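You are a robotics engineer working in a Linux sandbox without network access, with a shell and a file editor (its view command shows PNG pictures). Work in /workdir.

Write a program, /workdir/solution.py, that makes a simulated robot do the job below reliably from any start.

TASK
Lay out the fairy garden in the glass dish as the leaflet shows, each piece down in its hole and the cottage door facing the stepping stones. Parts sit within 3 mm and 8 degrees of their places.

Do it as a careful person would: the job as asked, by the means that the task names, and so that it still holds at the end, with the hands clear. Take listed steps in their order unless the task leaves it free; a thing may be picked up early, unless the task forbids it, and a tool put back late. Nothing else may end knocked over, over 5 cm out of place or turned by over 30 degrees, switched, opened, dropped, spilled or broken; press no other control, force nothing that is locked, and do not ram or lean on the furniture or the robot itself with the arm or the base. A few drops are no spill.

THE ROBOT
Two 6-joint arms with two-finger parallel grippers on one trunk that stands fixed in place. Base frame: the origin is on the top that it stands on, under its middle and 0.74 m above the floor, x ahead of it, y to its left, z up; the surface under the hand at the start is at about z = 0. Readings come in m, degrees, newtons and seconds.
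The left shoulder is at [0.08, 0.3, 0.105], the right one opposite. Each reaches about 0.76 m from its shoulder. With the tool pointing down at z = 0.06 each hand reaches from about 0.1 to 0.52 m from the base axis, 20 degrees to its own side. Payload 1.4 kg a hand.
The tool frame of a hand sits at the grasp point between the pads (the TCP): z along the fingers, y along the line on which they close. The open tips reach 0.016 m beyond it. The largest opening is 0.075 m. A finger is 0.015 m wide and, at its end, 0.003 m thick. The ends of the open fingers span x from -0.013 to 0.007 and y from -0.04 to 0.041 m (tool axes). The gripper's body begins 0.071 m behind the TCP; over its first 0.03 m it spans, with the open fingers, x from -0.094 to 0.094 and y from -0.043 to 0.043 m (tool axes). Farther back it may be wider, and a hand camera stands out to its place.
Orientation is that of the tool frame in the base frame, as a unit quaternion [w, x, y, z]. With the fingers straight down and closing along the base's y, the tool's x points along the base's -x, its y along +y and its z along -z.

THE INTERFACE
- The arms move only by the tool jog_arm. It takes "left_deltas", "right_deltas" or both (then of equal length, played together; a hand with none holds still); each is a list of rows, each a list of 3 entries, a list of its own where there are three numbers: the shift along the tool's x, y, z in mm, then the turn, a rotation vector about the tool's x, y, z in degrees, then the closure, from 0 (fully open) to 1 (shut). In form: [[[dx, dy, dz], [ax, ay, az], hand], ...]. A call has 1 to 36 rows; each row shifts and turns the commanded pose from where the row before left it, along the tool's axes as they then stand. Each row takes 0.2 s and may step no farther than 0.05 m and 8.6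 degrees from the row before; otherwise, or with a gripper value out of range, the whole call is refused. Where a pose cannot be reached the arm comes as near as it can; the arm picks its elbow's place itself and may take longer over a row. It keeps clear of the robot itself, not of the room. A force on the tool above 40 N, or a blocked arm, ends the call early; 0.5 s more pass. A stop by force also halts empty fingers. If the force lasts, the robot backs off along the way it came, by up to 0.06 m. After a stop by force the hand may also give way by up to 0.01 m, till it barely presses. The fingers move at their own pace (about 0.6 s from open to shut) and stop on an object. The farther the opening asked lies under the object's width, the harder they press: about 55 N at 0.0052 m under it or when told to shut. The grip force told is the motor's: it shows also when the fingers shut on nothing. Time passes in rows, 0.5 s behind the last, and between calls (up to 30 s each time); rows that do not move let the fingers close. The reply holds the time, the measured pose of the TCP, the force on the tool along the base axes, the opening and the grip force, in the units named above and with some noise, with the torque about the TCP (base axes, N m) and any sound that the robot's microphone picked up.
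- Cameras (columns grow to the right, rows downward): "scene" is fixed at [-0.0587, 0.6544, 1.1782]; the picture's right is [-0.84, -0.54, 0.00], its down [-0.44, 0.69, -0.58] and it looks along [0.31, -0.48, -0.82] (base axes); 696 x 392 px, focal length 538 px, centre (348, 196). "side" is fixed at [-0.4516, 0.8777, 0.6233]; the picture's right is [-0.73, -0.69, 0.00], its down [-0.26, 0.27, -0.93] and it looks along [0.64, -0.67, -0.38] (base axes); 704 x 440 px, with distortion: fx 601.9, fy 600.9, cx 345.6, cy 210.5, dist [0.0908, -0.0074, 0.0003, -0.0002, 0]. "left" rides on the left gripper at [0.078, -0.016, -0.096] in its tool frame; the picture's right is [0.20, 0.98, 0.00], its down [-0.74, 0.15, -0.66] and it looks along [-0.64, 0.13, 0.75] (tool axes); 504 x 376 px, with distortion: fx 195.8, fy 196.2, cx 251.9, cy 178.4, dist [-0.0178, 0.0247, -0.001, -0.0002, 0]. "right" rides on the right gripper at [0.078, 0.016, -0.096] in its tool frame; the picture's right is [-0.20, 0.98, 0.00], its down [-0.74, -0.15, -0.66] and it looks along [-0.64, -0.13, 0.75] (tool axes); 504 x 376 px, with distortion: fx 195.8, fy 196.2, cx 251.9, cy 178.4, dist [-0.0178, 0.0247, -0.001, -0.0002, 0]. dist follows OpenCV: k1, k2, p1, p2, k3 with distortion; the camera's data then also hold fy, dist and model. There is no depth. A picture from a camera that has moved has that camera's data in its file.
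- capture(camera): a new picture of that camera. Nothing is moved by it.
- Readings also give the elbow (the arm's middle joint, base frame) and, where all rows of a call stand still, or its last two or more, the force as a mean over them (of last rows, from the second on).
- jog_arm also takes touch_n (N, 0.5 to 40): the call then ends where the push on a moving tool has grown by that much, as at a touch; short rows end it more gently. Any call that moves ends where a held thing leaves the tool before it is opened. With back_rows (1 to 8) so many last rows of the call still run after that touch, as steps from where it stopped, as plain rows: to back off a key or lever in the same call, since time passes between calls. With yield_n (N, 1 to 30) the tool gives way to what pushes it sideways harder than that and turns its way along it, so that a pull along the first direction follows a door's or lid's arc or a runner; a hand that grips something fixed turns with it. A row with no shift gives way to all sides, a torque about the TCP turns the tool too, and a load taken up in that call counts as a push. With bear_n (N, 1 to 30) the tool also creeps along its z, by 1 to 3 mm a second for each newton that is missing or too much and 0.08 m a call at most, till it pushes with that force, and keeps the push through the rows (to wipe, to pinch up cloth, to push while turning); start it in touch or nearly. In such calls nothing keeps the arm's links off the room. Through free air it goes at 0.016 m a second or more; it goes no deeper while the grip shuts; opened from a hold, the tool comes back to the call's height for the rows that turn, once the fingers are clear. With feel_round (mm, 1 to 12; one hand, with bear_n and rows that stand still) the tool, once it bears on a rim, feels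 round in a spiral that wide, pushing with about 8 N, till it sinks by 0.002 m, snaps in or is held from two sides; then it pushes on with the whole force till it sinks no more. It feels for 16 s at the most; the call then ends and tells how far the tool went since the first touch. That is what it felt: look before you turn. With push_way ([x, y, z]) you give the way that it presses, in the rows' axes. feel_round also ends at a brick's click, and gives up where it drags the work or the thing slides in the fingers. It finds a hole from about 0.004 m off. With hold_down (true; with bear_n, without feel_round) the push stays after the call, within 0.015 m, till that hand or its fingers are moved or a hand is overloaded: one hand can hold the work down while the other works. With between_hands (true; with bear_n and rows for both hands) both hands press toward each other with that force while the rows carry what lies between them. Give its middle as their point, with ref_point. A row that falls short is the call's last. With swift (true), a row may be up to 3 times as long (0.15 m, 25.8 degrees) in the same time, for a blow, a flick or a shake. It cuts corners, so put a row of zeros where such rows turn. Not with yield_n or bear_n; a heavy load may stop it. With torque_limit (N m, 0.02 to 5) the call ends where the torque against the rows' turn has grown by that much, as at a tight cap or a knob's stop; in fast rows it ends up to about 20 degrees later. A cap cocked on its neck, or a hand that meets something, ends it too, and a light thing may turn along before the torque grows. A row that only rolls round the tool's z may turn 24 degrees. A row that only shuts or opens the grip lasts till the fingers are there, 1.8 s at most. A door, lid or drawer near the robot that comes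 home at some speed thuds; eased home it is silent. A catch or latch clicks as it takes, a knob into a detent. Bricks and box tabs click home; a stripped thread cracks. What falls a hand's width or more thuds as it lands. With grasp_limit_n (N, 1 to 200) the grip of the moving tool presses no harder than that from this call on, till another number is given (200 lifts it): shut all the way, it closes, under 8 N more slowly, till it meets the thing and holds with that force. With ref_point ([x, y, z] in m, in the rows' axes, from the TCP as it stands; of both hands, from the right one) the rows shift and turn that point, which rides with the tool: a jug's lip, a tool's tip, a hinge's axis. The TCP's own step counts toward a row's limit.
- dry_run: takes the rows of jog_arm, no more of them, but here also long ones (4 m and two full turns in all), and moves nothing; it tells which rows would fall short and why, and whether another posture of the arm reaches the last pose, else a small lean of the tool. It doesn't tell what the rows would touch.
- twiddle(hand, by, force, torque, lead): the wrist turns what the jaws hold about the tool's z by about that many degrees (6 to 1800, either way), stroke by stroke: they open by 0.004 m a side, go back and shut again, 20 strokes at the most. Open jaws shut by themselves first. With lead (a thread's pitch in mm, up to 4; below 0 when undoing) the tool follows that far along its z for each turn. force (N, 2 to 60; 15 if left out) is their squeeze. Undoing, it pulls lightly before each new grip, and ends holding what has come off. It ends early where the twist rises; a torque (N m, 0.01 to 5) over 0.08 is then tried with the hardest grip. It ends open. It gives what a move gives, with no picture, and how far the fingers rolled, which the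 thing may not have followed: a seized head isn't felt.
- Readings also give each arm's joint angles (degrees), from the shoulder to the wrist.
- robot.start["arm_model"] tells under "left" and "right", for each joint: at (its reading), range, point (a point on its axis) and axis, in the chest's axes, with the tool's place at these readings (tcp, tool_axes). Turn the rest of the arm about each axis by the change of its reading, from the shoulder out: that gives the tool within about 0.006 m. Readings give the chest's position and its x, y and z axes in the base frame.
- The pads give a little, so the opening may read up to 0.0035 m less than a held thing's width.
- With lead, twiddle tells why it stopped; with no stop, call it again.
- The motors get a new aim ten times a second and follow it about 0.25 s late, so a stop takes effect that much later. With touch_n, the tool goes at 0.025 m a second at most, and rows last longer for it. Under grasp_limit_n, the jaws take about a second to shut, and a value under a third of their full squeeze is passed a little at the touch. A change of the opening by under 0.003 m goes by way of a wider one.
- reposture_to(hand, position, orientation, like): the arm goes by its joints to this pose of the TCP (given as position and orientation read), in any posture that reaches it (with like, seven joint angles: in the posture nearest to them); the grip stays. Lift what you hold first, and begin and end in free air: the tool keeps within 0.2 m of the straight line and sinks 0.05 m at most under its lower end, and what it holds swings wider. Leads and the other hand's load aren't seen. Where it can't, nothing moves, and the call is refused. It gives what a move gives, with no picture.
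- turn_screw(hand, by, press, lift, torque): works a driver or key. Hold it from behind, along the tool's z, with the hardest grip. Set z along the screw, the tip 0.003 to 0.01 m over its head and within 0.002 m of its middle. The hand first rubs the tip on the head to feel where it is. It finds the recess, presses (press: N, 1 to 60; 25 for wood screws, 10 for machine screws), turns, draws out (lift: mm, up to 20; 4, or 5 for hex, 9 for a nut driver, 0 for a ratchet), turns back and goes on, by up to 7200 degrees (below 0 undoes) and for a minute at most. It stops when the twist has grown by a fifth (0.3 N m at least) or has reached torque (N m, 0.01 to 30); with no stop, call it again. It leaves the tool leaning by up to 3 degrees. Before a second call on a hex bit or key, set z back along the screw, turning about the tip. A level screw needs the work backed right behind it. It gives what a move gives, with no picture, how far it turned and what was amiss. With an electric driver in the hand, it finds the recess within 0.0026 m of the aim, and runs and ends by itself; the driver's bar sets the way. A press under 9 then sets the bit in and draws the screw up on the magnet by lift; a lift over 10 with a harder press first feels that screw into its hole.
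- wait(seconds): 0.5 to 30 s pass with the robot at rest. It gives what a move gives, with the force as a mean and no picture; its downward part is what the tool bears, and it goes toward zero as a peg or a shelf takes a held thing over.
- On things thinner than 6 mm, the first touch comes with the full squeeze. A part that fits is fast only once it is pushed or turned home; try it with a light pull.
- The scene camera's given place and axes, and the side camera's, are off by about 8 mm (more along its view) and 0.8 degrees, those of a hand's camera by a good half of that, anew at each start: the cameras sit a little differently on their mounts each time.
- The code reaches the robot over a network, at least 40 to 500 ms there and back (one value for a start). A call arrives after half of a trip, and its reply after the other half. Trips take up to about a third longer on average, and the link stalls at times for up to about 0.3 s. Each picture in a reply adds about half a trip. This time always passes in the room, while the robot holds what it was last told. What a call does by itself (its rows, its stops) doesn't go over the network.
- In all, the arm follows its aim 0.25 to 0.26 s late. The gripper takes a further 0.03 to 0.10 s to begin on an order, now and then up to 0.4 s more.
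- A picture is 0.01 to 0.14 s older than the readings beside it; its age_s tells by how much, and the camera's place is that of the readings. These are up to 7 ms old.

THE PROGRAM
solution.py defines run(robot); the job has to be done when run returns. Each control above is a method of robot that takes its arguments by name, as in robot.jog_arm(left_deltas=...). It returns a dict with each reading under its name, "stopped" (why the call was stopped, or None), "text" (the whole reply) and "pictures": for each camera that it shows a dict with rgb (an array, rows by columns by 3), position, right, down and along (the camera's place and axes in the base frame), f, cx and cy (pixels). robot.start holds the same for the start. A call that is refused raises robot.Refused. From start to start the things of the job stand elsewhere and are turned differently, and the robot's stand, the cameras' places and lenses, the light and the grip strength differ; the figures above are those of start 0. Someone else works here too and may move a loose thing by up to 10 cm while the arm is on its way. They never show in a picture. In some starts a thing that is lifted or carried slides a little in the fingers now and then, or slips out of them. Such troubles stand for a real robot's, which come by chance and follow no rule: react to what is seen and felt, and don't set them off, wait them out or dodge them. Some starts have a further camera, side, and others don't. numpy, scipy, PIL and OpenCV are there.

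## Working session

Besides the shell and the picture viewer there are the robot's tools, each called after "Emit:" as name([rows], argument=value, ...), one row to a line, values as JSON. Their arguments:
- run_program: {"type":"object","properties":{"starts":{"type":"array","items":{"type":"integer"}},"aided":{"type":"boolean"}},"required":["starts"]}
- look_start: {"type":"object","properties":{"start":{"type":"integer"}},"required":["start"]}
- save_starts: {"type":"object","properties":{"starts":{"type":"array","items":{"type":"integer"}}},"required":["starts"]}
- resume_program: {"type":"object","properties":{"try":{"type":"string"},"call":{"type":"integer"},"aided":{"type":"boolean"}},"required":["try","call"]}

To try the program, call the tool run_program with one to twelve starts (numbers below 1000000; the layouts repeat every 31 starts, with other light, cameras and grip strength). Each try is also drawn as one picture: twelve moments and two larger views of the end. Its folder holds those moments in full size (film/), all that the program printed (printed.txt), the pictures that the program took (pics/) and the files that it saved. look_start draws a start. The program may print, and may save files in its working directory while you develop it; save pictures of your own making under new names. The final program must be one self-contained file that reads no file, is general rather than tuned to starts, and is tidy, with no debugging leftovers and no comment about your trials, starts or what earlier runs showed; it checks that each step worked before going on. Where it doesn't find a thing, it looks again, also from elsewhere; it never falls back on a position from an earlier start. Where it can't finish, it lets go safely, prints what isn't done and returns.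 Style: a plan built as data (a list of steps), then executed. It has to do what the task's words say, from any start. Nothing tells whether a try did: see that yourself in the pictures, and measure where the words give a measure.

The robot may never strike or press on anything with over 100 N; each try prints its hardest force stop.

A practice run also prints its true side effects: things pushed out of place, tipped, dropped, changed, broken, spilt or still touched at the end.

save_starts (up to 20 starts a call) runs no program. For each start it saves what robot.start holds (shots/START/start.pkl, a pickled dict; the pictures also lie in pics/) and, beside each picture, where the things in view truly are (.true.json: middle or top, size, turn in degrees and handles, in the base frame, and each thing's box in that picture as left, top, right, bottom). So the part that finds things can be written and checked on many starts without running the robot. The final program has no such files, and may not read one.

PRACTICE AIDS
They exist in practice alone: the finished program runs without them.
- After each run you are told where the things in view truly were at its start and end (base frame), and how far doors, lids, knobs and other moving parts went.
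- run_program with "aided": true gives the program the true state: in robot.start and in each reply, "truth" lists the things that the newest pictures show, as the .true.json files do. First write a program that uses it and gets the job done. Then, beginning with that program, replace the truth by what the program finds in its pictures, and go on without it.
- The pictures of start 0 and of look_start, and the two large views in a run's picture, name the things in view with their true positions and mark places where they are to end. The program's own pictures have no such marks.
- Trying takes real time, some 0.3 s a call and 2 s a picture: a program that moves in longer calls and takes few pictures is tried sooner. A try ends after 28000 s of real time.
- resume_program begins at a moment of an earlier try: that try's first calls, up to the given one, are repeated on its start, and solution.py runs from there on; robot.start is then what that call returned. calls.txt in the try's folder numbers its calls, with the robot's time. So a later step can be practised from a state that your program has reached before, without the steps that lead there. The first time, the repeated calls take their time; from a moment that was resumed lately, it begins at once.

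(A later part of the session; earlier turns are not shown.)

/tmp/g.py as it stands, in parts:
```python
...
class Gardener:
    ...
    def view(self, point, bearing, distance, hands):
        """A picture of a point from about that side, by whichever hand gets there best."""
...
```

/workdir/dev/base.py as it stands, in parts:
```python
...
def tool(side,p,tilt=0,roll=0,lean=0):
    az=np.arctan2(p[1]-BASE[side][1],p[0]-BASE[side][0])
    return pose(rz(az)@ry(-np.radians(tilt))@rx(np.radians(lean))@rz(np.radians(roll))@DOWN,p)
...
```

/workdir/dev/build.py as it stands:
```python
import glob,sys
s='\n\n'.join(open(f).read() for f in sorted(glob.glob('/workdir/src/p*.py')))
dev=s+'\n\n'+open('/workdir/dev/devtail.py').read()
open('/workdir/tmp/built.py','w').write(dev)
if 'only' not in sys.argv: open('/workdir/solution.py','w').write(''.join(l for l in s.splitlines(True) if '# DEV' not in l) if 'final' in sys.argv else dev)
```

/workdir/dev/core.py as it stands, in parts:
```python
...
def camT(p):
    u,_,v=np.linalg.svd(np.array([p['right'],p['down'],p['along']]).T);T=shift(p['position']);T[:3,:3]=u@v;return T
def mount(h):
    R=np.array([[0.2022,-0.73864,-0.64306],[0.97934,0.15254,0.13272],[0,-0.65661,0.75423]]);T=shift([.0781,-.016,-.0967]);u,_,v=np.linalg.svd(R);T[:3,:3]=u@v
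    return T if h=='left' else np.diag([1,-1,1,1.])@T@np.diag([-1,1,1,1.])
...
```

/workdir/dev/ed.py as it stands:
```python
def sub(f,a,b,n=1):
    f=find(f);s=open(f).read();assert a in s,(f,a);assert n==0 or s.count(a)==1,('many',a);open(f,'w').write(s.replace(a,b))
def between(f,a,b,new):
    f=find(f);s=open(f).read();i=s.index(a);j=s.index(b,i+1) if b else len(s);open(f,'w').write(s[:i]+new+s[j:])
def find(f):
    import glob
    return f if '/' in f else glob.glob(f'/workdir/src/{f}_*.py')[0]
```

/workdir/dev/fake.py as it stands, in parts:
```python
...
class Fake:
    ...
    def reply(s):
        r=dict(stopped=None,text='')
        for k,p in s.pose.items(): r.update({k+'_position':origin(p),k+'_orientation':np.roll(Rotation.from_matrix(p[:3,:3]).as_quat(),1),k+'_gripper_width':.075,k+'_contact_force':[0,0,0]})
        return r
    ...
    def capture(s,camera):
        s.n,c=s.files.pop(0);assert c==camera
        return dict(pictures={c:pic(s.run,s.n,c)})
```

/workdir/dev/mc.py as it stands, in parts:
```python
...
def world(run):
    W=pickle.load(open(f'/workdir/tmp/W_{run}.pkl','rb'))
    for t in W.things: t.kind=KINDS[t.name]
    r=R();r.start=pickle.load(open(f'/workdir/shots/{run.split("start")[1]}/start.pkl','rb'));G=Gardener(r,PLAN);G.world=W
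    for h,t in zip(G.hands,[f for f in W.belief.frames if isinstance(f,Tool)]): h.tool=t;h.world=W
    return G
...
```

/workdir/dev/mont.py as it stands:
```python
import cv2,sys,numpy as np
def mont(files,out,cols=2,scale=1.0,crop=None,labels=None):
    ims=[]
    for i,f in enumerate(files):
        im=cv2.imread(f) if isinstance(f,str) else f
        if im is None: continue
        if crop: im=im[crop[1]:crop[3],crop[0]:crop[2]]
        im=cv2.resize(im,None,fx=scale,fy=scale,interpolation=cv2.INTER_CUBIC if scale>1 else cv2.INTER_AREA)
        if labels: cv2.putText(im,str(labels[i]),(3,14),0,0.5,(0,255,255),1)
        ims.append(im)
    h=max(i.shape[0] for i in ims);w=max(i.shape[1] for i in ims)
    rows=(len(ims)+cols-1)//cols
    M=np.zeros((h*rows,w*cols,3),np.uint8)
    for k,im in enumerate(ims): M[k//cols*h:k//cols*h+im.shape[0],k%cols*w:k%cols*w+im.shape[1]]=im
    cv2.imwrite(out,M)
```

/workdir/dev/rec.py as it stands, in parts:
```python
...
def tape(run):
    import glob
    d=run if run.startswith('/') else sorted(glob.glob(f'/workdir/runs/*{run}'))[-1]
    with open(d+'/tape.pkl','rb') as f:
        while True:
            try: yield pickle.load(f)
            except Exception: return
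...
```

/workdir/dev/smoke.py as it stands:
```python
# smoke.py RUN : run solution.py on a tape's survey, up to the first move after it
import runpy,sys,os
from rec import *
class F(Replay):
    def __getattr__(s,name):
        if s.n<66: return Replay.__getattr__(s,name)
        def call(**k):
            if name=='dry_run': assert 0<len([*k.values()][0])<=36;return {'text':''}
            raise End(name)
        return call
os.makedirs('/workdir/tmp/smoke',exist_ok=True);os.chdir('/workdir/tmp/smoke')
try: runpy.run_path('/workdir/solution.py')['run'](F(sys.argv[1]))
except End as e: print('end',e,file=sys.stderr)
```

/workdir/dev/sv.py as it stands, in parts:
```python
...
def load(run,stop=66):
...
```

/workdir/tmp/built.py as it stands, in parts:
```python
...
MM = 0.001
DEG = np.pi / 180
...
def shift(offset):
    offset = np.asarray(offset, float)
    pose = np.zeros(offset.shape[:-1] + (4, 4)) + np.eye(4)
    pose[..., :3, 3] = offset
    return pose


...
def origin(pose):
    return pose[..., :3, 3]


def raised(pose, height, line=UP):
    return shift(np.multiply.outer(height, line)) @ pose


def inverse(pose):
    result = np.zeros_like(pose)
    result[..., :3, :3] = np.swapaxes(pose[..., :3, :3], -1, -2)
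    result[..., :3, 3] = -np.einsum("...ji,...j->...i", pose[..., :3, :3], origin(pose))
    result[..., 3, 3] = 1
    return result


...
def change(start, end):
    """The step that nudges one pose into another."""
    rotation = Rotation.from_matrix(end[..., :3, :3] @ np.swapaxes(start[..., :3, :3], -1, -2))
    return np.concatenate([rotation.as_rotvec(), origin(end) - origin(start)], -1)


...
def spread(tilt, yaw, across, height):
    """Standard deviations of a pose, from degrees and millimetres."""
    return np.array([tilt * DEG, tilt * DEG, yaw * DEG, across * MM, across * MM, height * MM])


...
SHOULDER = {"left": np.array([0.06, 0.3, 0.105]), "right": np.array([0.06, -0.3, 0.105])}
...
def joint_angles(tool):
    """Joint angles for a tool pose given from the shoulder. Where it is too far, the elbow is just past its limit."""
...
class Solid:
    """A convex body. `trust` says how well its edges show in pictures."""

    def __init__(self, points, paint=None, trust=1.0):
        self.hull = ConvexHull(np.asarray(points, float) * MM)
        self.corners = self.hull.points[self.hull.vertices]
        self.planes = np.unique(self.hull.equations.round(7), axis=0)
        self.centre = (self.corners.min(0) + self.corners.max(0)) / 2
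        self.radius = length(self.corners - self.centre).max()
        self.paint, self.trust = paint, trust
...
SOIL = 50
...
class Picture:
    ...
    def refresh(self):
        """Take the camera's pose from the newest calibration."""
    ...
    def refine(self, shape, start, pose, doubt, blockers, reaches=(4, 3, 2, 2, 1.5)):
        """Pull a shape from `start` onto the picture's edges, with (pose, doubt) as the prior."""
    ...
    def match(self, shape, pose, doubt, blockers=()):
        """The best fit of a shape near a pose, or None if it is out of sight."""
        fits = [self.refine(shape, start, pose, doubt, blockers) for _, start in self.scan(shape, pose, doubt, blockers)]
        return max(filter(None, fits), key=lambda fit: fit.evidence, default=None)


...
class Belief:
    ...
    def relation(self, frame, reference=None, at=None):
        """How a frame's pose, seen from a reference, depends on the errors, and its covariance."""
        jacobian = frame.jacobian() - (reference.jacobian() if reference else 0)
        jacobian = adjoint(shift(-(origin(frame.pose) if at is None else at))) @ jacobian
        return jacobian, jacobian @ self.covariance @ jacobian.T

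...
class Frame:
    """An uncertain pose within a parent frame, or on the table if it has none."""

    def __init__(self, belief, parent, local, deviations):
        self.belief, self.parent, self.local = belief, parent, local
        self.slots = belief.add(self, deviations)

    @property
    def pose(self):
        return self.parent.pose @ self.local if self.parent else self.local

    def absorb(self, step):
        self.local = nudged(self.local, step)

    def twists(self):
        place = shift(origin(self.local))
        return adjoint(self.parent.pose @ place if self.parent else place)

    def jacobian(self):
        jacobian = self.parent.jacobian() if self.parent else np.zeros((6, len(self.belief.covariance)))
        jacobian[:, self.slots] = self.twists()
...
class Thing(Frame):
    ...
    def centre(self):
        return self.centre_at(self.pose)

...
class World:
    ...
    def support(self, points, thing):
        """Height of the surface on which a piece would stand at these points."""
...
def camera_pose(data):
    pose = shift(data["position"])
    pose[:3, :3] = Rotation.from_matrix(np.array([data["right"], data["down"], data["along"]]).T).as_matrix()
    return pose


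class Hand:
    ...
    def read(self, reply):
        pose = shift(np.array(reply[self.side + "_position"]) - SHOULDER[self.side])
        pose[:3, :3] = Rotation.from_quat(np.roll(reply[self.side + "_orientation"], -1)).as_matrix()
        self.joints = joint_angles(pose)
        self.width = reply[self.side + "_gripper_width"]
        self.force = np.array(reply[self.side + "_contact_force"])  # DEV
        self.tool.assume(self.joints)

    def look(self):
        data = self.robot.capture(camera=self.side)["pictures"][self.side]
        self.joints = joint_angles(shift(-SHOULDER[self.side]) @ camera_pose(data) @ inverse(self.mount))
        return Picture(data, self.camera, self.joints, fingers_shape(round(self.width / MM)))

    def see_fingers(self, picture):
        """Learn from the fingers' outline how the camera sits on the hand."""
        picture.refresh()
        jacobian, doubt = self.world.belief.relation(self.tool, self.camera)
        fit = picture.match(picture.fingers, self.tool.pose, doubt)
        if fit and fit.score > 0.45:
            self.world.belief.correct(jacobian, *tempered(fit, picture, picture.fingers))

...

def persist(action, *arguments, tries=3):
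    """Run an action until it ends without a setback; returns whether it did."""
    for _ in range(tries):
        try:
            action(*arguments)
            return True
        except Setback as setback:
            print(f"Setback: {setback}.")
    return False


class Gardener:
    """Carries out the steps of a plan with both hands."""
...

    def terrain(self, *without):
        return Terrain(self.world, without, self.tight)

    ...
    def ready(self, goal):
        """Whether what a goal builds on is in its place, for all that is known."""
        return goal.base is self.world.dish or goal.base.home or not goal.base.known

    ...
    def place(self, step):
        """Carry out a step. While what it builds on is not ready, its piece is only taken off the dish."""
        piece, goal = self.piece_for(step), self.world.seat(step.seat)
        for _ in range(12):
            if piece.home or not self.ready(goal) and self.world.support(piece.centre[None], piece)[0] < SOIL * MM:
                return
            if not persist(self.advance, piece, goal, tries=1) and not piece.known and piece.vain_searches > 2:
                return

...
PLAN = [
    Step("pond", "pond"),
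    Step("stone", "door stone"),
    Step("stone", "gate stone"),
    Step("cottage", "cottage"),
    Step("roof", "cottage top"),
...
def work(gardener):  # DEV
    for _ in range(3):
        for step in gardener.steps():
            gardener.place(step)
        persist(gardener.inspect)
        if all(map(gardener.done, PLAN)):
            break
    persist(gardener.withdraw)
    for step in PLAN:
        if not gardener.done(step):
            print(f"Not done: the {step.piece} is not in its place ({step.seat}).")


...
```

```bash
cd /workdir/dev; cat > _t.py <<'E'
from core import *
np.set_printoptions(precision=2,suppress=True)
for d in sorted(glob.glob('/workdir/shots/*'),key=lambda d:int(d.split('/')[-1])):
    s=pickle.load(open(d+'/start.pkl','rb'));o=[]
    for side in SHOULDER:
        pose=shift(s[side+'_position']);pose[:3,:3]=Rotation.from_quat(np.roll(s[side+'_orientation'],-1)).as_matrix()
        p=s['pictures'][side]
        o+=[change(mount(side),inverse(pose)@camT(p))/spread(1,1,1,1),p['f'],p['cx'],p['cy']]
    if int(d.split('/')[-1])>36 or abs(o[0]).max()>.4 or abs(o[4]).max()>.4 : print(d.split('/')[-1],*o)
print([k for k in s]);print(s['text'][:3000])
E
python _t.py
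```

```text
0 [-0.08 -0.05 -0.06  1.04 -0.42 -0.18] 195.8 251.9 178.4 [-0.05 -0.08  0.   -0.28 -0.73 -0.31] 195.8 251.9 178.4
1 [-0.02 -0.04 -0.03 -0.14  0.28  0.25] 195.8 251.9 178.4 [-0.08  0.04  0.02  1.29  0.42 -0.3 ] 195.8 251.9 178.4
2 [ 0.   -0.11  0.07 -0.38  0.33  0.05] 195.8 251.9 178.4 [-0.16 -0.07  0.05  1.02  0.57 -0.35] 195.8 251.9 178.4
3 [-0.01  0.08 -0.07 -0.27 -0.91 -0.13] 195.8 251.9 178.4 [-0.02  0.04 -0.04 -0.58  0.87 -0.32] 195.8 251.9 178.4
4 [ 0.12 -0.02 -0.06 -0.47 -0.16  0.18] 195.8 251.9 178.4 [ 0.06 -0.03  0.    0.94  1.41  0.73] 195.8 251.9 178.4
5 [ 0.04  0.03 -0.01  0.68 -0.32  0.1 ] 195.8 251.9 178.4 [ 0.02 -0.05  0.08  0.17 -0.73 -0.19] 195.8 251.9 178.4
6 [ 0.09  0.01  0.08  0.57 -0.04  0.06] 195.8 251.9 178.4 [ 0.07 -0.05  0.11  0.19 -0.49  0.07] 195.8 251.9 178.4
7 [-0.02 -0.02  0.03 -0.66 -0.06  0.1 ] 195.8 251.9 178.4 [-0.01 -0.    0.02  0.5   0.77  0.13] 195.8 251.9 178.4
8 [-0.03  0.03 -0.02  0.92  0.18  0.14] 195.8 251.9 178.4 [-0.06  0.    0.08  0.37 -0.88 -0.16] 195.8 251.9 178.4
9 [-0.02 -0.08 -0.06  0.38  0.43  0.32] 195.8 251.9 178.4 [-0.05  0.02 -0.02  0.54 -0.38  0.03] 195.8 251.9 178.4
10 [ 0.04  0.15 -0.12  0.61 -0.21 -0.09] 195.8 251.9 178.4 [ 0.04  0.05 -0.   -0.21 -0.48 -0.21] 195.8 251.9 178.4
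11 [-0.01  0.02 -0.13 -0.54 -0.45 -0.15] 195.8 251.9 178.4 [ 0.01  0.06 -0.07  0.44  1.05 -0.43] 195.8 251.9 178.4
12 [-0.08  0.01 -0.1   0.22  0.18  0.04] 195.8 251.9 178.4 [ 0.01  0.09  0.01  0.9  -0.03  0.03] 195.8 251.9 178.4
13 [ 0.03 -0.06 -0.1   0.26  0.47  0.11] 195.8 251.9 178.4 [-0.12 -0.01 -0.02  1.3  -0.38 -0.15] 195.8 251.9 178.4
14 [ 0.04  0.02 -0.05  0.86 -0.25 -0.25] 195.8 251.9 178.4 [-0.06  0.    0.12  0.02 -0.76 -0.14] 195.8 251.9 178.4
15 [ 0.11  0.03 -0.1  -0.33 -0.97 -0.03] 195.8 251.9 178.4 [ 0.2   0.07 -0.02 -0.78  1.37 -0.25] 195.8 251.9 178.4
16 [-0.01  0.06  0.08 -0.44  0.04 -0.36] 195.8 251.9 178.4 [ 0.    0.1   0.12  0.59  1.36 -0.34] 195.8 251.9 178.4
17 [ 0.03  0.1   0.02 -0.38  0.58 -0.14] 195.8 251.9 178.4 [-0.04  0.03  0.11 -1.92 -0.04  3.18] 195.8 251.9 178.4
18 [ 0.07 -0.18  0.03  0.21 -0.52  0.1 ] 195.8 251.9 178.4 [ 0.04 -0.13  0.13 -0.82  1.18 -0.25] 195.8 251.9 178.4
19 [ 0.06  0.11  0.03 -0.56  0.54  0.01] 195.8 251.9 178.4 [ 0.06  0.06  0.18  1.2   0.6  -0.5 ] 195.8 251.9 178.4
20 [-0.03 -0.01 -0.08 -0.3  -0.51  0.05] 195.8 251.9 178.4 [-0.05 -0.07  0.04  0.28  0.72 -0.03] 195.8 251.9 178.4
21 [ 0.01  0.02  0.08  0.05 -1.12 -0.23] 195.8 251.9 178.4 [-0.03  0.07  0.1  -0.92  1.12 -0.13] 195.8 251.9 178.4
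22 [ 0.02 -0.06  0.06  0.58 -0.59  0.39] 195.8 251.9 178.4 [-0.04 -0.06  0.09 -0.65 -0.02  0.12] 195.8 251.9 178.4
23 [-0.01  0.08  0.07  0.07  0.39  0.21] 195.8 251.9 178.4 [-0.04  0.1   0.03  1.18  0.21 -0.34] 195.8 251.9 178.4
24 [ 0.03  0.03 -0.02 -0.37  0.34 -0.07] 195.8 251.9 178.4 [-0.02 -0.04 -0.02  0.83  0.77 -0.22] 195.8 251.9 178.4
25 [ 0.08 -0.07  0.01 -0.54 -0.35  0.35] 195.8 251.9 178.4 [-0.03 -0.02  0.04  0.25  1.18 -0.08] 195.8 251.9 178.4
26 [ 0.03 -0.03 -0.    0.09 -0.57  0.32] 195.8 251.9 178.4 [-0.04  0.07  0.1  -1.13  0.23 -0.18] 195.8 251.9 178.4
27 [ 0.03 -0.    0.01 -0.67  0.33 -0.17] 195.8 251.9 178.4 [-0.   -0.04  0.06  1.12  0.86 -0.24] 195.8 251.9 178.4
28 [ 0.06  0.05  0.04  0.13  0.94 -0.18] 195.8 251.9 178.4 [ 0.03 -0.   -0.01  1.33 -0.12 -0.55] 195.8 251.9 178.4
29 [ 0.02 -0.05 -0.13  0.16 -1.02  0.1 ] 195.8 251.9 178.4 [ 0.01 -0.05 -0.04 -0.69  0.07 -0.16] 195.8 251.9 178.4
30 [ 0.11 -0.01 -0.05  0.21  0.97 -0.24] 195.8 251.9 178.4 [-0.05 -0.06  0.06  1.12 -0.1  -0.1 ] 195.8 251.9 178.4
31 [ 0.01 -0.14  0.04  0.93 -0.62  0.42] 195.8 251.9 178.4 [-0.   -0.19  0.11  0.11 -0.83  0.09] 195.8 251.9 178.4
32 [-0.04 -0.04 -0.06  0.57 -0.52  0.23] 195.8 251.9 178.4 [-0.09 -0.07 -0.01 -0.52 -0.48  0.06] 195.8 251.9 178.4
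33 [ 0.02 -0.1   0.06 -0.18 -0.66  0.4 ] 195.8 251.9 178.4 [ 0.08 -0.08  0.05 -0.49  0.67 -0.15] 195.8 251.9 178.4
34 [ 0.02  0.04  0.04 -0.37 -0.42 -0.18] 195.8 251.9 178.4 [-0.01  0.05  0.07  0.02  1.46 -0.1 ] 195.8 251.9 178.4
35 [ 0.    0.01 -0.04  0.13  0.24 -0.21] 195.8 251.9 178.4 [-0.03 -0.    0.04  0.94 -0.28  0.31] 195.8 251.9 178.4
36 [ 0.    0.1  -0.04  0.28  0.28 -0.02] 195.8 251.9 178.4 [-0.02  0.04 -0.08  1.2  -0.69 -0.18] 195.8 251.9 178.4
37 [ 0.08  0.05 -0.04  0.54  0.4  -0.04] 195.8 251.9 178.4 [ 0.08 -0.05  0.01 -1.31 -1.06  2.34] 195.8 251.9 178.4
38 [-0.08 -0.13  0.01  0.24 -0.65  0.17] 195.8 251.9 178.4 [-0.11 -0.   -0.03 -1.09  0.18 -0.22] 195.8 251.9 178.4
39 [ 0.11 -0.11 -0.01 -0.08 -0.72  0.04] 195.8 251.9 178.4 [ 0.06 -0.01  0.11 -0.71  1.23 -0.47] 195.8 251.9 178.4
1023 [-0.   -0.01  0.08  0.23  0.87  0.16] 195.8 251.9 178.4 [-0.05 -0.05  0.12  1.61 -0.24 -0.07] 195.8 251.9 178.4
1028 [-0.07  0.04  0.05 -0.13  0.28  0.17] 195.8 251.9 178.4 [-0.08 -0.04  0.12  0.97  0.37  0.03] 195.8 251.9 178.4
1029 [-0.05  0.04 -0.12 -6.63  1.44  8.31] 195.8 251.9 178.4 [-0.04 -0.04  0.03  0.19 -0.59  0.17] 195.8 251.9 178.4
['stopped', 'text', 'time', 'left_position', 'left_orientation', 'left_contact_force', 'left_moment', 'left_gripper_width', 'left_gripper_force', 'left_joint angles', 'left_elbow', 'right_position', 'right_orientation', 'right_contact_force', 'right_moment', 'right_gripper_width', 'right_gripper_force', 'right_joint angles', 'right_elbow', 'chest position', 'chest axes', 'pictures', 'arm_model']
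time: 0.0
left_position: [0.3976, 0.297, 0.1103]
left_orientation: [-0.004, -0.002, 1.0, 0.002]
left_contact_force: [-0.4, 0.0, 0.3]
left_moment: [-0.01, 0.01, 0.03]
left_gripper_width: 0.0751
left_gripper_force: 0.1
left_joint angles: [0.5, 25.1, 0.0, 77.3, 78.1, 90.2, 0.8]
left_elbow: [0.192, 0.2991, 0.344]
right_position: [0.4, -0.2945, 0.1201]
right_orientation: [-0.007, 0.001, 1.0, 0.006]
right_contact_force: [-0.8, 0.7, -0.2]
right_moment: [-0.02, 0.01, 0.01]
right_gripper_width: 0.0751
right_gripper_force: 0.0
right_joint angles: [0.5, 25.9, 0.0, 73.9, 80.9, 89.3, 0.7]
right_elbow: [0.1951, -0.299, 0.3421]
chest position: [0.0, 0.0, 0.1051]
chest axes: [[1.0, 0.0, 0.0], [0.0, 1.0, 0.0], [0.0, 0.0, 1.0]]
```

```bash
cd /workdir/dev; cat > _t.py <<'E'
from core import *
from rec import tape
np.set_printoptions(precision=2,suppress=True)
runs=[d.split('/')[-1] for d in sorted(glob.glob('/workdir/runs/0[23]*_start[13]7'))]+['045_start235','045_start237','045_start241','045_start244']
for run in runs:
    D={'left':[],'right':[]};last=None
    for i,(n,k,r) in enumerate(tape(run)):
        if isinstance(r,str): continue
        if n=='capture' and i==6 and run==runs[0]: print(list(r),r['text'])
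        if 'left_position' in r and n!='capture': last=r
        for side,p in (r.get('pictures') or {}).items():
            if side in D:
                pose=shift(last[side+'_position']);pose[:3,:3]=Rotation.from_quat(np.roll(last[side+'_orientation'],-1)).as_matrix()
                D[side].append(change(mount(side),inverse(pose)@camT(p))/spread(1,1,1,1))
    for side,d in D.items():
        d=np.array(d);print(run,side,len(d),'first',d[0],'median',np.median(d,0),'mad',1.48*np.median(abs(d-np.median(d,0)),0))
E
python _t.py
```

```text
['stopped', 'text', 'taken', 'truth', 'pictures'] taken
021_start17 left 91 first [ 0.03  0.1   0.02 -0.38  0.58 -0.14] median [ 0.03 -0.01 -0.01 -0.03  0.31  0.01] mad [0.05 0.06 0.04 0.65 0.42 0.25]
021_start17 right 77 first [-0.04  0.03  0.11 -1.92 -0.04  3.18] median [ 0.03  0.02  0.09 -2.99  0.22  3.43] mad [0.07 0.05 0.04 1.02 0.86 0.29]
027_start17 left 87 first [ 0.03  0.1   0.02 -0.38  0.58 -0.14] median [ 0.03 -0.02  0.02 -0.12  0.31  0.02] mad [0.05 0.07 0.05 0.79 0.46 0.23]
027_start17 right 53 first [-0.04  0.03  0.11 -1.92 -0.04  3.18] median [ 0.03  0.02  0.09 -2.85  0.34  3.35] mad [0.07 0.06 0.06 0.9  0.67 0.26]
033_start37 left 81 first [ 0.08  0.05 -0.04  0.54  0.4  -0.04] median [ 0.03  0.01 -0.    0.5   0.13 -0.04] mad [0.05 0.06 0.04 0.42 0.57 0.21]
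033_start37 right 48 first [ 0.08 -0.05  0.01 -1.31 -1.06  2.34] median [-0.02  0.02  0.07 -1.6  -0.24  2.1 ] mad [0.09 0.09 0.05 0.65 1.04 0.29]
045_start235 left 48 first [ 0.02 -0.06 -0.04  0.05  0.54 -0.04] median [ 0.02 -0.02 -0.1  -0.02  0.17 -0.04] mad [0.08 0.06 0.05 0.64 0.35 0.22]
045_start235 right 82 first [ 0.06  0.01  0.01  1.37  0.26 -0.13] median [ 0.03 -0.01 -0.02  0.6   0.28 -0.24] mad [0.08 0.09 0.05 0.64 1.09 0.23]
045_start237 left 56 first [ 0.01 -0.02 -0.07  0.79  0.19 -0.09] median [ 0.01 -0.01 -0.07  0.29 -0.3  -0.06] mad [0.06 0.05 0.05 0.5  0.73 0.21]
045_start237 right 76 first [-0.01 -0.02  0.04  0.98 -0.57 -0.33] median [ 0.01 -0.    0.02  0.47 -0.31 -0.16] mad [0.05 0.05 0.05 0.74 0.7  0.24]
045_start241 left 106 first [-0.    0.1   0.1  -0.66 -0.36  0.03] median [ 0.01  0.02  0.06 -0.27 -0.31  0.05] mad [0.09 0.07 0.04 0.58 0.79 0.17]
045_start241 right 16 first [-0.05  0.    0.11  0.93  1.17 -0.21] median [ 0.03  0.01  0.11  0.29  0.66 -0.28] mad [0.06 0.07 0.03 1.   0.76 0.25]
045_start244 left 55 first [ 0.02  0.04  0.03 -0.07  0.53 -0.17] median [ 0.01  0.   -0.02  0.17  0.07 -0.07] mad [0.05 0.07 0.05 0.77 0.5  0.18]
045_start244 right 71 first [-0.01  0.11  0.07  1.23  0.66 -0.39] median [-0.01  0.01  0.06  0.49  0.57 -0.25] mad [0.06 0.07 0.05 0.97 0.97 0.32]
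```

```bash
cd /workdir/dev; cat > _t.py <<'E'
from core import *
from rec import tape
np.set_printoptions(precision=2,suppress=True,linewidth=220)
runs=['027_start17','033_start37','045_start235','045_start237','045_start241','045_start244']
for run in runs:
    D={'left':[],'right':[]};last=None
    for i,(n,k,r) in enumerate(tape(run)):
        if isinstance(r,str): continue
        if 'left_position' in r and n!='capture': last=r
        for side,p in (r.get('pictures') or {}).items():
            if side in D:
                pose=shift(last[side+'_position']);pose[:3,:3]=Rotation.from_quat(np.roll(last[side+'_orientation'],-1)).as_matrix()
                D[side].append((pose,camT(p)@inverse(mount(side)),np.array(last[side+'_joint angles'])))
    for side,d in D.items():
        A=np.array([x[0] for x in d]);C=np.array([x[1] for x in d]);e=change(A,C)/spread(1,1,1,1)
        S=shift(-SHOULDER[side]);ja=joint_angles(S@A);jc=joint_angles(S@C)
        M=np.concatenate([np.tile(np.eye(3),(len(A),1,1)),(A[:,:3,:3]@mount(side)[:3,2])[...,None]],2).reshape(-1,4)
        x=np.linalg.lstsq(M,e[:,3:].ravel())[0];res=(e[:,3:].ravel()-M@x).reshape(-1,3)
        print(run,side,'rot',e[:,:3].mean(0),e[:,:3].std(0),'fit',x,'res',res.std(0),abs(res).max(0),'dj',((jc-ja)/DEG).mean(0),((jc-ja)/DEG).std(0))
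print(np.c_[origin(A)*1000,e][:40])
E
python _t.py
```

```text
027_start17 left rot [-0.05 -0.   -0.02] [0.05 0.06 0.04] fit [ 0.46  0.48 -0.15 -0.19] res [0.28 0.21 0.25] [0.79 0.65 1.25] dj [ 0.1   0.    0.01 -0.03  0.05  0.11] [0.07 0.14 0.16 0.1  0.06 0.08]
027_start17 right rot [-0.05 -0.01 -0.09] [0.07 0.04 0.05] fit [-1.05  0.38  0.06  4.61] res [0.19 0.25 0.27] [0.55 0.91 1.11] dj [ 0.16  0.64 -0.35 -0.3   0.07  0.24] [0.43 0.71 1.43 0.75 0.1  0.42]
033_start37 left rot [-0.05  0.02 -0.01] [0.05 0.06 0.06] fit [-0.52  0.33 -0.17 -0.17] res [0.28 0.26 0.21] [0.97 0.81 0.95] dj [ 0.03 -0.14  0.2  -0.06  0.05  0.04] [0.08 0.11 0.17 0.1  0.06 0.08]
033_start37 right rot [-0.04  0.02 -0.08] [0.05 0.07 0.06] fit [-0.5  -0.87  0.03  2.94] res [0.27 0.18 0.21] [0.75 0.39 0.5 ] dj [-0.11  0.16  0.29 -0.42  0.01 -0.02] [0.34 0.31 0.5  0.24 0.08 0.35]
045_start235 left rot [-0.03 -0.05  0.11] [0.05 0.05 0.05] fit [ 0.27  0.58 -0.17 -0.25] res [0.16 0.2  0.2 ] [0.32 0.43 0.65] dj [ 0.08 -0.11  0.15 -0.1  -0.01 -0.03] [0.06 0.1  0.11 0.08 0.06 0.07]
045_start235 right rot [-0.05 -0.06  0.02] [0.05 0.05 0.05] fit [-0.96 -0.08  0.09 -0.19] res [0.24 0.25 0.21] [0.56 0.77 0.77] dj [ 0.1  -0.21  0.21 -0.03  0.07  0.08] [0.13 0.11 0.19 0.13 0.06 0.13]
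045_start237 left rot [-0.05  0.01  0.06] [0.04 0.05 0.05] fit [-0.52  0.41 -0.16 -0.25] res [0.2  0.19 0.14] [0.59 0.46 0.41] dj [ 0.01 -0.16  0.18 -0.04  0.04 -0.05] [0.09 0.11 0.13 0.08 0.05 0.09]
045_start237 right rot [-0.04  0.   -0.02] [0.05 0.04 0.05] fit [-0.57 -0.84  0.01 -0.19] res [0.23 0.2  0.21] [0.71 0.52 0.9 ] dj [-0.02 -0.18  0.18  0.01  0.03 -0.  ] [0.1  0.1  0.16 0.09 0.05 0.1 ]
045_start241 left rot [-0.03  0.07 -0.07] [0.05 0.06 0.05] fit [ 0.73 -0.06 -0.2  -0.2 ] res [0.31 0.24 0.19] [1.07 0.68 0.51] dj [-0.07  0.17 -0.21  0.09 -0.    0.  ] [0.11 0.11 0.17 0.12 0.07 0.11]
045_start241 right rot [-0.    0.07 -0.13] [0.03 0.05 0.04] fit [-0.43  0.98 -0.01 -0.25] res [0.22 0.15 0.18] [0.61 0.31 0.34] dj [ 0.16 -0.01 -0.03  0.1   0.04  0.28] [0.08 0.16 0.16 0.09 0.07 0.1 ]
045_start244 left rot [0.01 0.05 0.01] [0.05 0.05 0.05] fit [ 0.38  0.57 -0.13 -0.21] res [0.23 0.23 0.21] [0.65 0.81 0.88] dj [ 0.09 -0.01  0.02  0.03  0.03  0.08] [0.08 0.13 0.17 0.09 0.06 0.07]
045_start244 right rot [ 0.01  0.06 -0.06] [0.05 0.05 0.05] fit [-1.14  0.45  0.07 -0.23] res [0.24 0.19 0.19] [0.63 0.52 0.77] dj [ 0.14 -0.14  0.11  0.06 -0.02  0.2 ] [0.1  0.11 0.14 0.09 0.06 0.09]
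[[ 396.8  -294.9   123.8     0.01    0.11   -0.07   -1.43    0.58    0.27]
 [ 259.9  -298.9   166.5     0.03    0.1    -0.02   -1.41    0.7     0.29]
 [ 304.9  -276.8   168.8     0.14    0.05   -0.04   -0.68    0.69    0.24]
 [ 240.5  -428.9   166.3    -0.02    0.08   -0.09   -0.7     0.5     0.19]
 [ 159.7  -471.6   164.1     0.01    0.07   -0.08   -0.96    0.85    0.51]
 [ 143.1  -607.    211.      0.12    0.04   -0.1    -0.78    0.87    0.13]
 [ 289.4  -497.    199.      0.1    -0.01   -0.06   -0.96    0.5     0.26]
 [ 342.8  -462.4   210.1    -0.02    0.01   -0.08   -0.94    0.18    0.07]
 [ 388.8  -299.5   203.5     0.06    0.05    0.02   -1.13    0.76   -0.07]
 [ 330.5  -109.3   210.3     0.03    0.09   -0.05   -1.31    0.41    0.22]
 [ 147.3  -114.7   167.2     0.03    0.08   -0.03   -1.38    0.41    0.23]
 [  61.4  -116.1   161.3    -0.01    0.12    0.01   -1.03    0.62    0.04]
 [  83.7  -115.3   160.2    -0.06    0.13   -0.12   -1.16    0.44    0.33]
 [ 159.3   -23.    201.2     0.08    0.03   -0.13   -1.22    0.45    0.06]
 [ 287.7  -106.1   198.3     0.04   -0.01    0.01   -1.25    0.41    0.15]
 [ 302.6  -300.9   171.4     0.      0.09   -0.05   -1.08    0.31    0.41]
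 [ 142.5  -366.5    93.4     0.03    0.02   -0.08   -1.63    0.43    0.13]
 [ 139.2  -366.4    58.1    -0.05    0.05   -0.05   -1.51    0.42    0.3 ]
 [ 260.6  -108.9   115.5    -0.11    0.08   -0.03   -1.09    0.76    0.5 ]
 [ 261.8  -108.8    93.     -0.07    0.07   -0.05   -1.14    0.66    0.07]
 [ 262.8  -107.5   116.8    -0.05    0.06   -0.08   -1.13    0.54    0.59]
 [ 251.   -121.9   132.4     0.      0.1    -0.15   -1.01    0.67    0.19]
 [ 327.5  -299.8    94.5     0.08    0.16   -0.12   -1.44    0.2     0.37]
 [ 329.6  -298.7    46.7     0.03    0.05   -0.06   -1.29    0.62    0.48]
 [ 260.7  -108.4   135.7     0.03    0.03   -0.03   -1.37    0.12    0.34]
 [ 260.2  -109.7   115.4    -0.02    0.09    0.01   -1.37   -0.06    0.22]
 [ 259.9  -108.5   115.9    -0.1     0.06   -0.05   -1.4     0.09    0.1 ]
 [ 260.8  -110.7   143.2     0.01   -0.07   -0.02   -1.27    0.27    0.21]
 [ 260.9  -122.1   165.1     0.      0.13    0.03   -1.2     0.56    0.26]
 [ 201.   -302.7    90.9     0.05   -0.04   -0.01   -1.13    0.65    0.04]
 [ 201.8  -299.8    42.6     0.02    0.07   -0.1    -1.15    0.58    0.07]
 [ 260.3  -112.3   169.9     0.06   -0.01   -0.08   -1.62    0.69    0.28]
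 [ 256.3  -109.    144.2     0.04    0.04   -0.12   -1.44    0.7    -0.06]
 [ 256.8  -111.    170.2    -0.01    0.07    0.02   -1.51    0.54    0.08]
 [ 241.   -137.8   178.8     0.1     0.08    0.01   -0.88    0.49    0.07]
 [ 238.   -243.3   112.7    -0.03    0.04   -0.1    -1.1     0.6     0.24]
 [ 236.9  -242.7    62.8     0.01    0.14   -0.05   -1.58    0.37    0.39]
 [ 213.9   -81.6   126.8    -0.01    0.04    0.01   -0.99    0.1     0.16]
 [ 213.7   -79.8    97.4     0.      0.11   -0.06   -0.71    0.29   -0.04]
 [ 214.7   -80.4   115.9     0.06    0.05    0.     -1.09    0.3     0.56]]
```

```bash
cd /workdir/dev; cat > _e.py <<'E'
from ed import *
sub('p6','''    def look(self):
        data = self.robot.capture(camera=self.side)["pictures"][self.side]
        self.joints = joint_angles(shift(-SHOULDER[self.side]) @ camera_pose(data) @ inverse(self.mount))
''','''    def look(self):
        """A picture, placed by the same readings that steer the hand; the camera's own data have other errors."""
        data = self.robot.capture(camera=self.side)["pictures"][self.side]
''')
sub('p6','''        self.width = reply[self.side + "_gripper_width"]
''','''        self.width, self.clock = reply[self.side + "_gripper_width"], reply["time"]
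''')
sub('p8','''

def persist(''','''PATIENCE = 4000  # seconds after which no new try at a step is begun


def persist(''')
sub('p8','''    def terrain(self, *without):
''','''    @property
    def out_of_time(self):
        return max(hand.clock for hand in self.hands) - self.robot.start["time"] > PATIENCE

    def terrain(self, *without):
''')
sub('p8','''            if piece.home or not self.ready(goal) and self.world.support(piece.centre[None], piece)[0] < SOIL * MM:
                return
''','''            must_wait = not self.ready(goal) and self.world.support(piece.centre[None], piece)[0] < SOIL * MM
            if piece.home or must_wait or self.out_of_time:
                return
''')
sub('p9','''        if all(map(gardener.done, PLAN)):
''','''        if all(map(gardener.done, PLAN)) or gardener.out_of_time:
''')
E
python _e.py; python build.py; sed -n 8,18p ../src/p8*.py; grep -n "camera_pose\|\.mount" ../src/*.py; timeout 500 python smoke.py 045_start247 2>&1 | tail -3; grep -c . ../tmp/smoke/out.txt; tail -3 ../tmp/smoke/out.txt
python - <<'E'
from rec import tape
import collections
c=collections.Counter()
for run in ('045_start247','040_start193','039_start146'):
    for n,k,r in tape(run): c[n,isinstance(r,dict) and 'time' in r]+=1
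print(c)
E
```

```text
PARKED = (25, 0.22, 0.24, 20, 0)
# Points of the dish that the last check looks at, and from which side.
INSPECTION = ((-60, -20, 215), (-50, 10, 150), (0, -10, 270), (60, -20, 325), (50, 10, 30))
# Where a piece is offered to its hole, one try after the other, in units of the hole's play.
OFFERS = np.vstack([np.zeros((3, 3)), ring(1.1, 0, count=3), -ring(1.1, 0, count=3), ring(2.1, 0, count=9)])
PATIENCE = 4000  # seconds after which no new try at a step is begun


def persist(action, *arguments, tries=3):
    """Run an action until it ends without a setback; returns whether it did."""
    for _ in range(tries):
../src/p6_hand.py:104:def camera_pose(data):
../src/p6_hand.py:122:        self.mount = np.diag([1, self.mirror, 1, 1]) @ CAMERA_MOUNT @ np.diag([self.mirror, 1, 1, 1])
../src/p6_hand.py:124:        self.camera = Frame(world.belief, self.tool, self.mount, spread(0.3, 0.3, 3.7, 4.3))
../src/p6_hand.py:285:                 @ turn(Z, roll * DEG) @ turn(Y, 197 * DEG) @ shift(-origin(self.mount)))
../src/p8_gardener.py:34:        self.cameras = {name: Frame(self.world.belief, None, camera_pose(data), spread(0.5, 0.5, 7, 7))
end jog_arm
19
66     stands fence 0.54 [ 0.7 -0.6 -0.0]
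66     stands fence 0.56 [0.5 0.0 0.0]
66 ROUTE pond left cost 1.5 tilt 5 width 44 pond [13.4 35.8 81.7 66.7 -0.9 -3.2]
Counter({('jog_arm', True): 1650, ('capture', False): 580, ('dry_run', False): 386, ('reposture_to', True): 33, ('start', True): 3})
```

Emit:
save_starts(starts=[300,301,302,303,304,305,306,307,308,309,310,311,312,313,314,315,316,317,318,319])

```text
shots/300: start.pkl, pics/000_scene.true.json, pics/000_right.true.json, pics/000_left.true.json, pics/000_side.true.json
shots/301: start.pkl, pics/000_scene.true.json, pics/000_right.true.json, pics/000_left.true.json, pics/000_side.true.json
shots/302: start.pkl, pics/000_scene.true.json, pics/000_right.true.json, pics/000_left.true.json, pics/000_side.true.json
shots/303: start.pkl, pics/000_scene.true.json, pics/000_right.true.json, pics/000_left.true.json, pics/000_side.true.json
shots/304: start.pkl, pics/000_scene.true.json, pics/000_right.true.json, pics/000_left.true.json, pics/000_side.true.json
shots/305: start.pkl, pics/000_scene.true.json, pics/000_right.true.json, pics/000_left.true.json, pics/000_side.true.json
shots/306: start.pkl, pics/000_scene.true.json, pics/000_right.true.json, pics/000_left.true.json, pics/000_side.true.json
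shots/307: start.pkl, pics/000_scene.true.json, pics/000_right.true.json, pics/000_left.true.json, pics/000_side.true.json
shots/308: start.pkl, pics/000_scene.true.json, pics/000_right.true.json, pics/000_left.true.json, pics/000_side.true.json
shots/309: start.pkl, pics/000_scene.true.json, pics/000_right.true.json, pics/000_left.true.json, pics/000_side.true.json
shots/310: start.pkl, pics/000_scene.true.json, pics/000_right.true.json, pics/000_left.true.json, pics/000_side.true.json
shots/311: start.pkl, pics/000_scene.true.json, pics/000_right.true.json, pics/000_left.true.json, pics/000_side.true.json
shots/312: start.pkl, pics/000_scene.true.json, pics/000_right.true.json, pics/000_left.true.json, pics/000_side.true.json
shots/313: start.pkl, pics/000_scene.true.json, pics/000_right.true.json, pics/000_left.true.json, pics/000_side.true.json
shots/314: start.pkl, pics/000_scene.true.json, pics/000_right.true.json, pics/000_left.true.json, pics/000_side.true.json
shots/315: start.pkl, pics/000_scene.true.json, pics/000_right.true.json, pics/000_left.true.json, pics/000_side.true.json
shots/316: start.pkl, pics/000_scene.true.json, pics/000_right.true.json, pics/000_left.true.json, pics/000_side.true.json
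shots/317: start.pkl, pics/000_scene.true.json, pics/000_right.true.json, pics/000_left.true.json, pics/000_side.true.json
shots/318: start.pkl, pics/000_scene.true.json, pics/000_right.true.json, pics/000_left.true.json, pics/000_side.true.json
shots/319: start.pkl, pics/000_scene.true.json, pics/000_right.true.json, pics/000_left.true.json, pics/000_side.true.json
```

Emit:
save_starts(starts=[320,321,322,323,324,325,326,327,328,329,330,331,332,333,334,335,336,337,338,339])

```text
shots/320: start.pkl, pics/000_scene.true.json, pics/000_right.true.json, pics/000_left.true.json, pics/000_side.true.json
shots/321: start.pkl, pics/000_scene.true.json, pics/000_right.true.json, pics/000_left.true.json, pics/000_side.true.json
shots/322: start.pkl, pics/000_scene.true.json, pics/000_right.true.json, pics/000_left.true.json, pics/000_side.true.json
shots/323: start.pkl, pics/000_scene.true.json, pics/000_right.true.json, pics/000_left.true.json, pics/000_side.true.json
shots/324: start.pkl, pics/000_scene.true.json, pics/000_right.true.json, pics/000_left.true.json, pics/000_side.true.json
shots/325: start.pkl, pics/000_scene.true.json, pics/000_right.true.json, pics/000_left.true.json, pics/000_side.true.json
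shots/326: start.pkl, pics/000_scene.true.json, pics/000_right.true.json, pics/000_left.true.json, pics/000_side.true.json
shots/327: start.pkl, pics/000_scene.true.json, pics/000_right.true.json, pics/000_left.true.json, pics/000_side.true.json
shots/328: start.pkl, pics/000_scene.true.json, pics/000_right.true.json, pics/000_left.true.json, pics/000_side.true.json
shots/329: start.pkl, pics/000_scene.true.json, pics/000_right.true.json, pics/000_left.true.json, pics/000_side.true.json
shots/330: start.pkl, pics/000_scene.true.json, pics/000_right.true.json, pics/000_left.true.json, pics/000_side.true.json
shots/331: start.pkl, pics/000_scene.true.json, pics/000_right.true.json, pics/000_left.true.json, pics/000_side.true.json
shots/332: start.pkl, pics/000_scene.true.json, pics/000_right.true.json, pics/000_left.true.json, pics/000_side.true.json
shots/333: start.pkl, pics/000_scene.true.json, pics/000_right.true.json, pics/000_left.true.json, pics/000_side.true.json
shots/334: start.pkl, pics/000_scene.true.json, pics/000_right.true.json, pics/000_left.true.json, pics/000_side.true.json
shots/335: start.pkl, pics/000_scene.true.json, pics/000_right.true.json, pics/000_left.true.json, pics/000_side.true.json
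shots/336: start.pkl, pics/000_scene.true.json, pics/000_right.true.json, pics/000_left.true.json, pics/000_side.true.json
shots/337: start.pkl, pics/000_scene.true.json, pics/000_right.true.json, pics/000_left.true.json, pics/000_side.true.json
shots/338: start.pkl, pics/000_scene.true.json, pics/000_right.true.json, pics/000_left.true.json, pics/000_side.true.json
shots/339: start.pkl, pics/000_scene.true.json, pics/000_right.true.json, pics/000_left.true.json, pics/000_side.true.json
```

```bash
cd /workdir/dev; cat > _t.py <<'E'
from core import *
import types
np.set_printoptions(precision=1,suppress=True)
A=[]
for d in sorted(glob.glob('/workdir/shots/*'),key=lambda d:int(d.split('/')[-1])):
    s=pickle.load(open(d+'/start.pkl','rb'));R=types.SimpleNamespace(start=s,capture=lambda camera:s)
    G=Gardener(R,PLAN)
    for h in G.hands:
        side=h.side
        pose=shift(s[side+'_position']);pose[:3,:3]=Rotation.from_quat(np.roll(s[side+'_orientation'],-1)).as_matrix()
        st=origin(inverse(h.mount)@inverse(pose)@camT(s['pictures'][side]))/MM
        p=h.look();sc=[];est=[]
        for k in range(3):
            p.refresh();J,doubt=G.world.belief.relation(h.tool,h.camera);f=p.match(p.fingers,h.tool.pose,doubt);sc.append(round(f.score*100) if f else 0)
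            h.see_fingers(p);est.append(origin(inverse(h.mount)@h.camera.local)/MM)
        A.append(est[-1])
        if abs(st[2])>1.5 or min(sc)<70 or abs(est[-1]).max()>9 or abs(est[0]-est[-1]).max()>1.5: print(d.split('/')[-1],side,'stated',st,'true',est[0],est[-1],sc)
A=np.array(A);print(A.mean(0),A.std(0),A.min(0),A.max(0))
E
time python _t.py
```

```text
1 left stated [ 0.2 -0.   0.3] true [-4.4 -2.6 -3.1] [-4.6 -0.9 -8.6] [60, 89, 89]
6 right stated [-0.5 -0.1 -0. ] true [-0.2 -3.4 -1.8] [-1.2 -1.6 -2.4] [94, 89, 90]
7 right stated [ 0.7 -0.6 -0.3] true [-0.5 -2.5 -9.4] [-1.3 -2.2 -9.6] [90, 89, 86]
13 left stated [ 0.5 -0.2 -0. ] true [-8.2  4.1  9.6] [-8.3  4.1  9.5] [81, 80, 81]
17 left stated [0.5 0.5 0.2] true [ 0.  -2.2 10.9] [-0.4 -2.3 11.1] [91, 87, 87]
17 right stated [ 0.3 -0.7  3.6] true [ 0.9  1.5 -9.3] [ 0.1  2.3 -9.6] [92, 93, 91]
19 left stated [0.4 0.5 0.4] true [ 3.4 -3.1 -1.5] [ 2.6 -2.4 -5.5] [58, 86, 83]
19 right stated [ 0.3 -0.6 -1.2] true [-0.4  0.1 11.2] [-0.6  0.2 11.2] [90, 90, 90]
21 left stated [-1.1 -0.1 -0.4] true [-0.3 -4.1 -3.5] [-0.8 -2.2 -3.9] [85, 84, 84]
28 left stated [ 0.9  0.2 -0.1] true [ 6.3  0.7 11.9] [ 6.2  0.6 12. ] [82, 81, 80]
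35 left stated [ 0.3  0.1 -0.2] true [-0.3 -1.1 -9. ] [-1.4 -0.6 -9.1] [84, 81, 82]
37 right stated [-0.8 -0.4  2.7] true [-5.3 -2.3 -3.2] [-4.8 -0.4 -9.2] [46, 93, 94]
300 left stated [-1.  -0.3 -0.5] true [1.3 1.4 9.5] [0.9 1.4 9.7] [88, 86, 86]
312 right stated [ 0.2 -0.6 -1.1] true [ 2.9 -3.   0.8] [ 2.2 -1.7 -3.1] [45, 91, 91]
314 right stated [-0.1 -0.7 -1. ] true [-2.9 -6.2  0.4] [-2.9 -6.6  2.9] [87, 91, 91]
316 right stated [0.5 0.6 0.6] true [-11.5   1.9  -7.8] [-11.5   2.1  -7.9] [90, 92, 92]
318 right stated [-0.4  0.4  0.3] true [-0.4 -0.8 11.4] [-0.4 -0.7 11.4] [84, 84, 84]
323 right stated [ 1.2 -0.3 -0.6] true [-1.3 -2.3 17.3] [-1.2 -2.3 17.3] [95, 94, 94]
324 right stated [ 1. -0. -0.] true [-0.7  4.  10.1] [-0.9  4.  10.1] [92, 91, 91]
327 right stated [ 0.4  0.9 -0. ] true [-0.7 -0.4 12.7] [-0.9 -0.3 12.7] [94, 92, 92]
329 right stated [0.9 0.6 0.3] true [ 4.4 -0.3  9.2] [ 3.4 -0.3  9.6] [89, 93, 89]
333 left stated [-0.6 -0.5 -0.4] true [ 0.1 -3.3 -1.7] [ 0.3 -1.7 -2.1] [73, 79, 78]
1028 right stated [ 0.2 -0.8 -0.6] true [ 2.3 -4.1  0.5] [ 1.4 -4.3 -2.7] [78, 91, 91]
1029 left stated [ 0.1 -0.3 10.7] true [-0.  0.  0.] [-0.  0.  0.] [39, 39, 39]
[-0.2 -0.4  1.2] [3.2 2.5 5.2] [-11.5  -6.7  -9.6] [ 6.2  5.2 17.3]
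real	0m38.813s
user	0m37.908s
sys	0m1.040s
```

```bash
cd /workdir/dev; cat > _e.py <<'E'
from ed import *
sub('p6','''        """Learn from the fingers' outline how the camera sits on the hand."""
''','''        """Learn from the fingers' outline how the camera sits on the hand. It may be far off along its view."""
''')
sub('p6','''        fit = picture.match(picture.fingers, self.tool.pose, doubt)
        if fit and fit.score > 0.45:
''','''        view = picture.pose[:3, Z]
        depths = np.arange(-4, 3) * np.sqrt(view @ doubt[3:, 3:] @ view)
        rough = [picture.match(picture.fingers, pose, doubt) for pose in raised(self.tool.pose, depths, view)]
        fits = [picture.refine(picture.fingers, fit.pose, self.tool.pose, doubt, ()) for fit in rough if fit]
        fit = max(filter(None, fits), key=lambda fit: fit.evidence, default=None)
        if fit and fit.score > 0.45:
''')
E
python _e.py; time python _t.py
```

```text
1 left stated [ 0.2 -0.   0.3] true [-4.8 -2.8 -1.6] [-5.1 -0.3 -8.7] [60, 89, 90]
6 right stated [-0.5 -0.1 -0. ] true [-0.2 -3.6 -1.8] [-1.2 -1.6 -2.4] [94, 89, 90]
7 right stated [ 0.7 -0.6 -0.3] true [-0.5 -2.5 -9.4] [-1.3 -2.2 -9.6] [90, 89, 86]
13 left stated [ 0.5 -0.2 -0. ] true [-8.2  4.1  9.6] [-8.3  4.1  9.5] [81, 80, 81]
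16 right stated [ 1.2 -0.4 -0.8] true [-4.5 -3.8  7.5] [-4.5 -3.8  7.5] [89, 40, 40]
17 left stated [0.5 0.5 0.2] true [ 0.  -2.2 10.9] [-0.4 -2.3 11.1] [91, 87, 87]
17 right stated [ 0.3 -0.7  3.6] true [ 0.9  1.5 -9.3] [ 0.1  2.3 -9.6] [92, 93, 91]
19 left stated [0.4 0.5 0.4] true [-0.  0.  0.] [-0.  0.  0.] [58, 58, 58]
19 right stated [ 0.3 -0.6 -1.2] true [-0.4  0.1 11.2] [-0.6  0.2 11.2] [90, 90, 90]
20 left stated [-0.6  0.1  0.2] true [ 1.9 -5.9  8.7] [ 1.9 -5.9  8.7] [80, 41, 41]
21 left stated [-1.1 -0.1 -0.4] true [-0.3 -4.3 -3.5] [-0.8 -2.2 -3.9] [85, 85, 84]
28 left stated [ 0.9  0.2 -0.1] true [ 6.3  0.7 11.9] [ 6.2  0.6 12. ] [82, 81, 80]
35 left stated [ 0.3  0.1 -0.2] true [-0.3 -1.1 -9. ] [-1.4 -0.6 -9.1] [84, 81, 82]
37 right stated [-0.8 -0.4  2.7] true [0. 0. 0.] [0. 0. 0.] [46, 46, 46]
300 left stated [-1.  -0.3 -0.5] true [1.3 1.4 9.5] [0.9 1.4 9.7] [88, 86, 86]
312 right stated [ 0.2 -0.6 -1.1] true [ 3.2 -2.7  2.4] [ 2.9 -1.8 -2.9] [45, 90, 90]
314 right stated [-0.1 -0.7 -1. ] true [-5.2 -6.1  9.2] [-5.5 -4.5  2.9] [87, 40, 93]
316 right stated [0.5 0.6 0.6] true [-11.5   1.9  -7.8] [-11.5   2.1  -7.9] [90, 92, 92]
318 right stated [-0.4  0.4  0.3] true [-0.4 -0.8 11.4] [-0.4 -0.7 11.4] [84, 84, 84]
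323 right stated [ 1.2 -0.3 -0.6] true [-1.3 -2.3 17.3] [-1.2 -2.3 17.3] [95, 94, 94]
324 right stated [ 1. -0. -0.] true [-0.7  4.  10.1] [-0.9  4.  10. ] [92, 91, 91]
327 right stated [ 0.4  0.9 -0. ] true [-0.7 -0.4 12.7] [-0.9 -0.3 12.7] [94, 92, 92]
329 right stated [0.9 0.6 0.3] true [ 4.4 -0.3  9.2] [ 3.4 -0.3  9.6] [89, 93, 89]
333 left stated [-0.6 -0.5 -0.4] true [ 0.1 -3.3 -1.7] [ 0.3 -1.7 -2.1] [73, 79, 78]
1028 right stated [ 0.2 -0.8 -0.6] true [ 2.3 -4.1  0.5] [ 1.4 -4.3 -2.7] [78, 91, 91]
1029 left stated [ 0.1 -0.3 10.7] true [-4.5 -6.3 -1.6] [-3.  -4.6 -9.6] [39, 81, 75]
[-0.2 -0.3  1.4] [3.2 2.5 5.2] [-11.5  -6.7  -9.6] [ 6.2  5.2 17.3]
real	3m9.605s
user	3m6.413s
sys	0m1.252s
```

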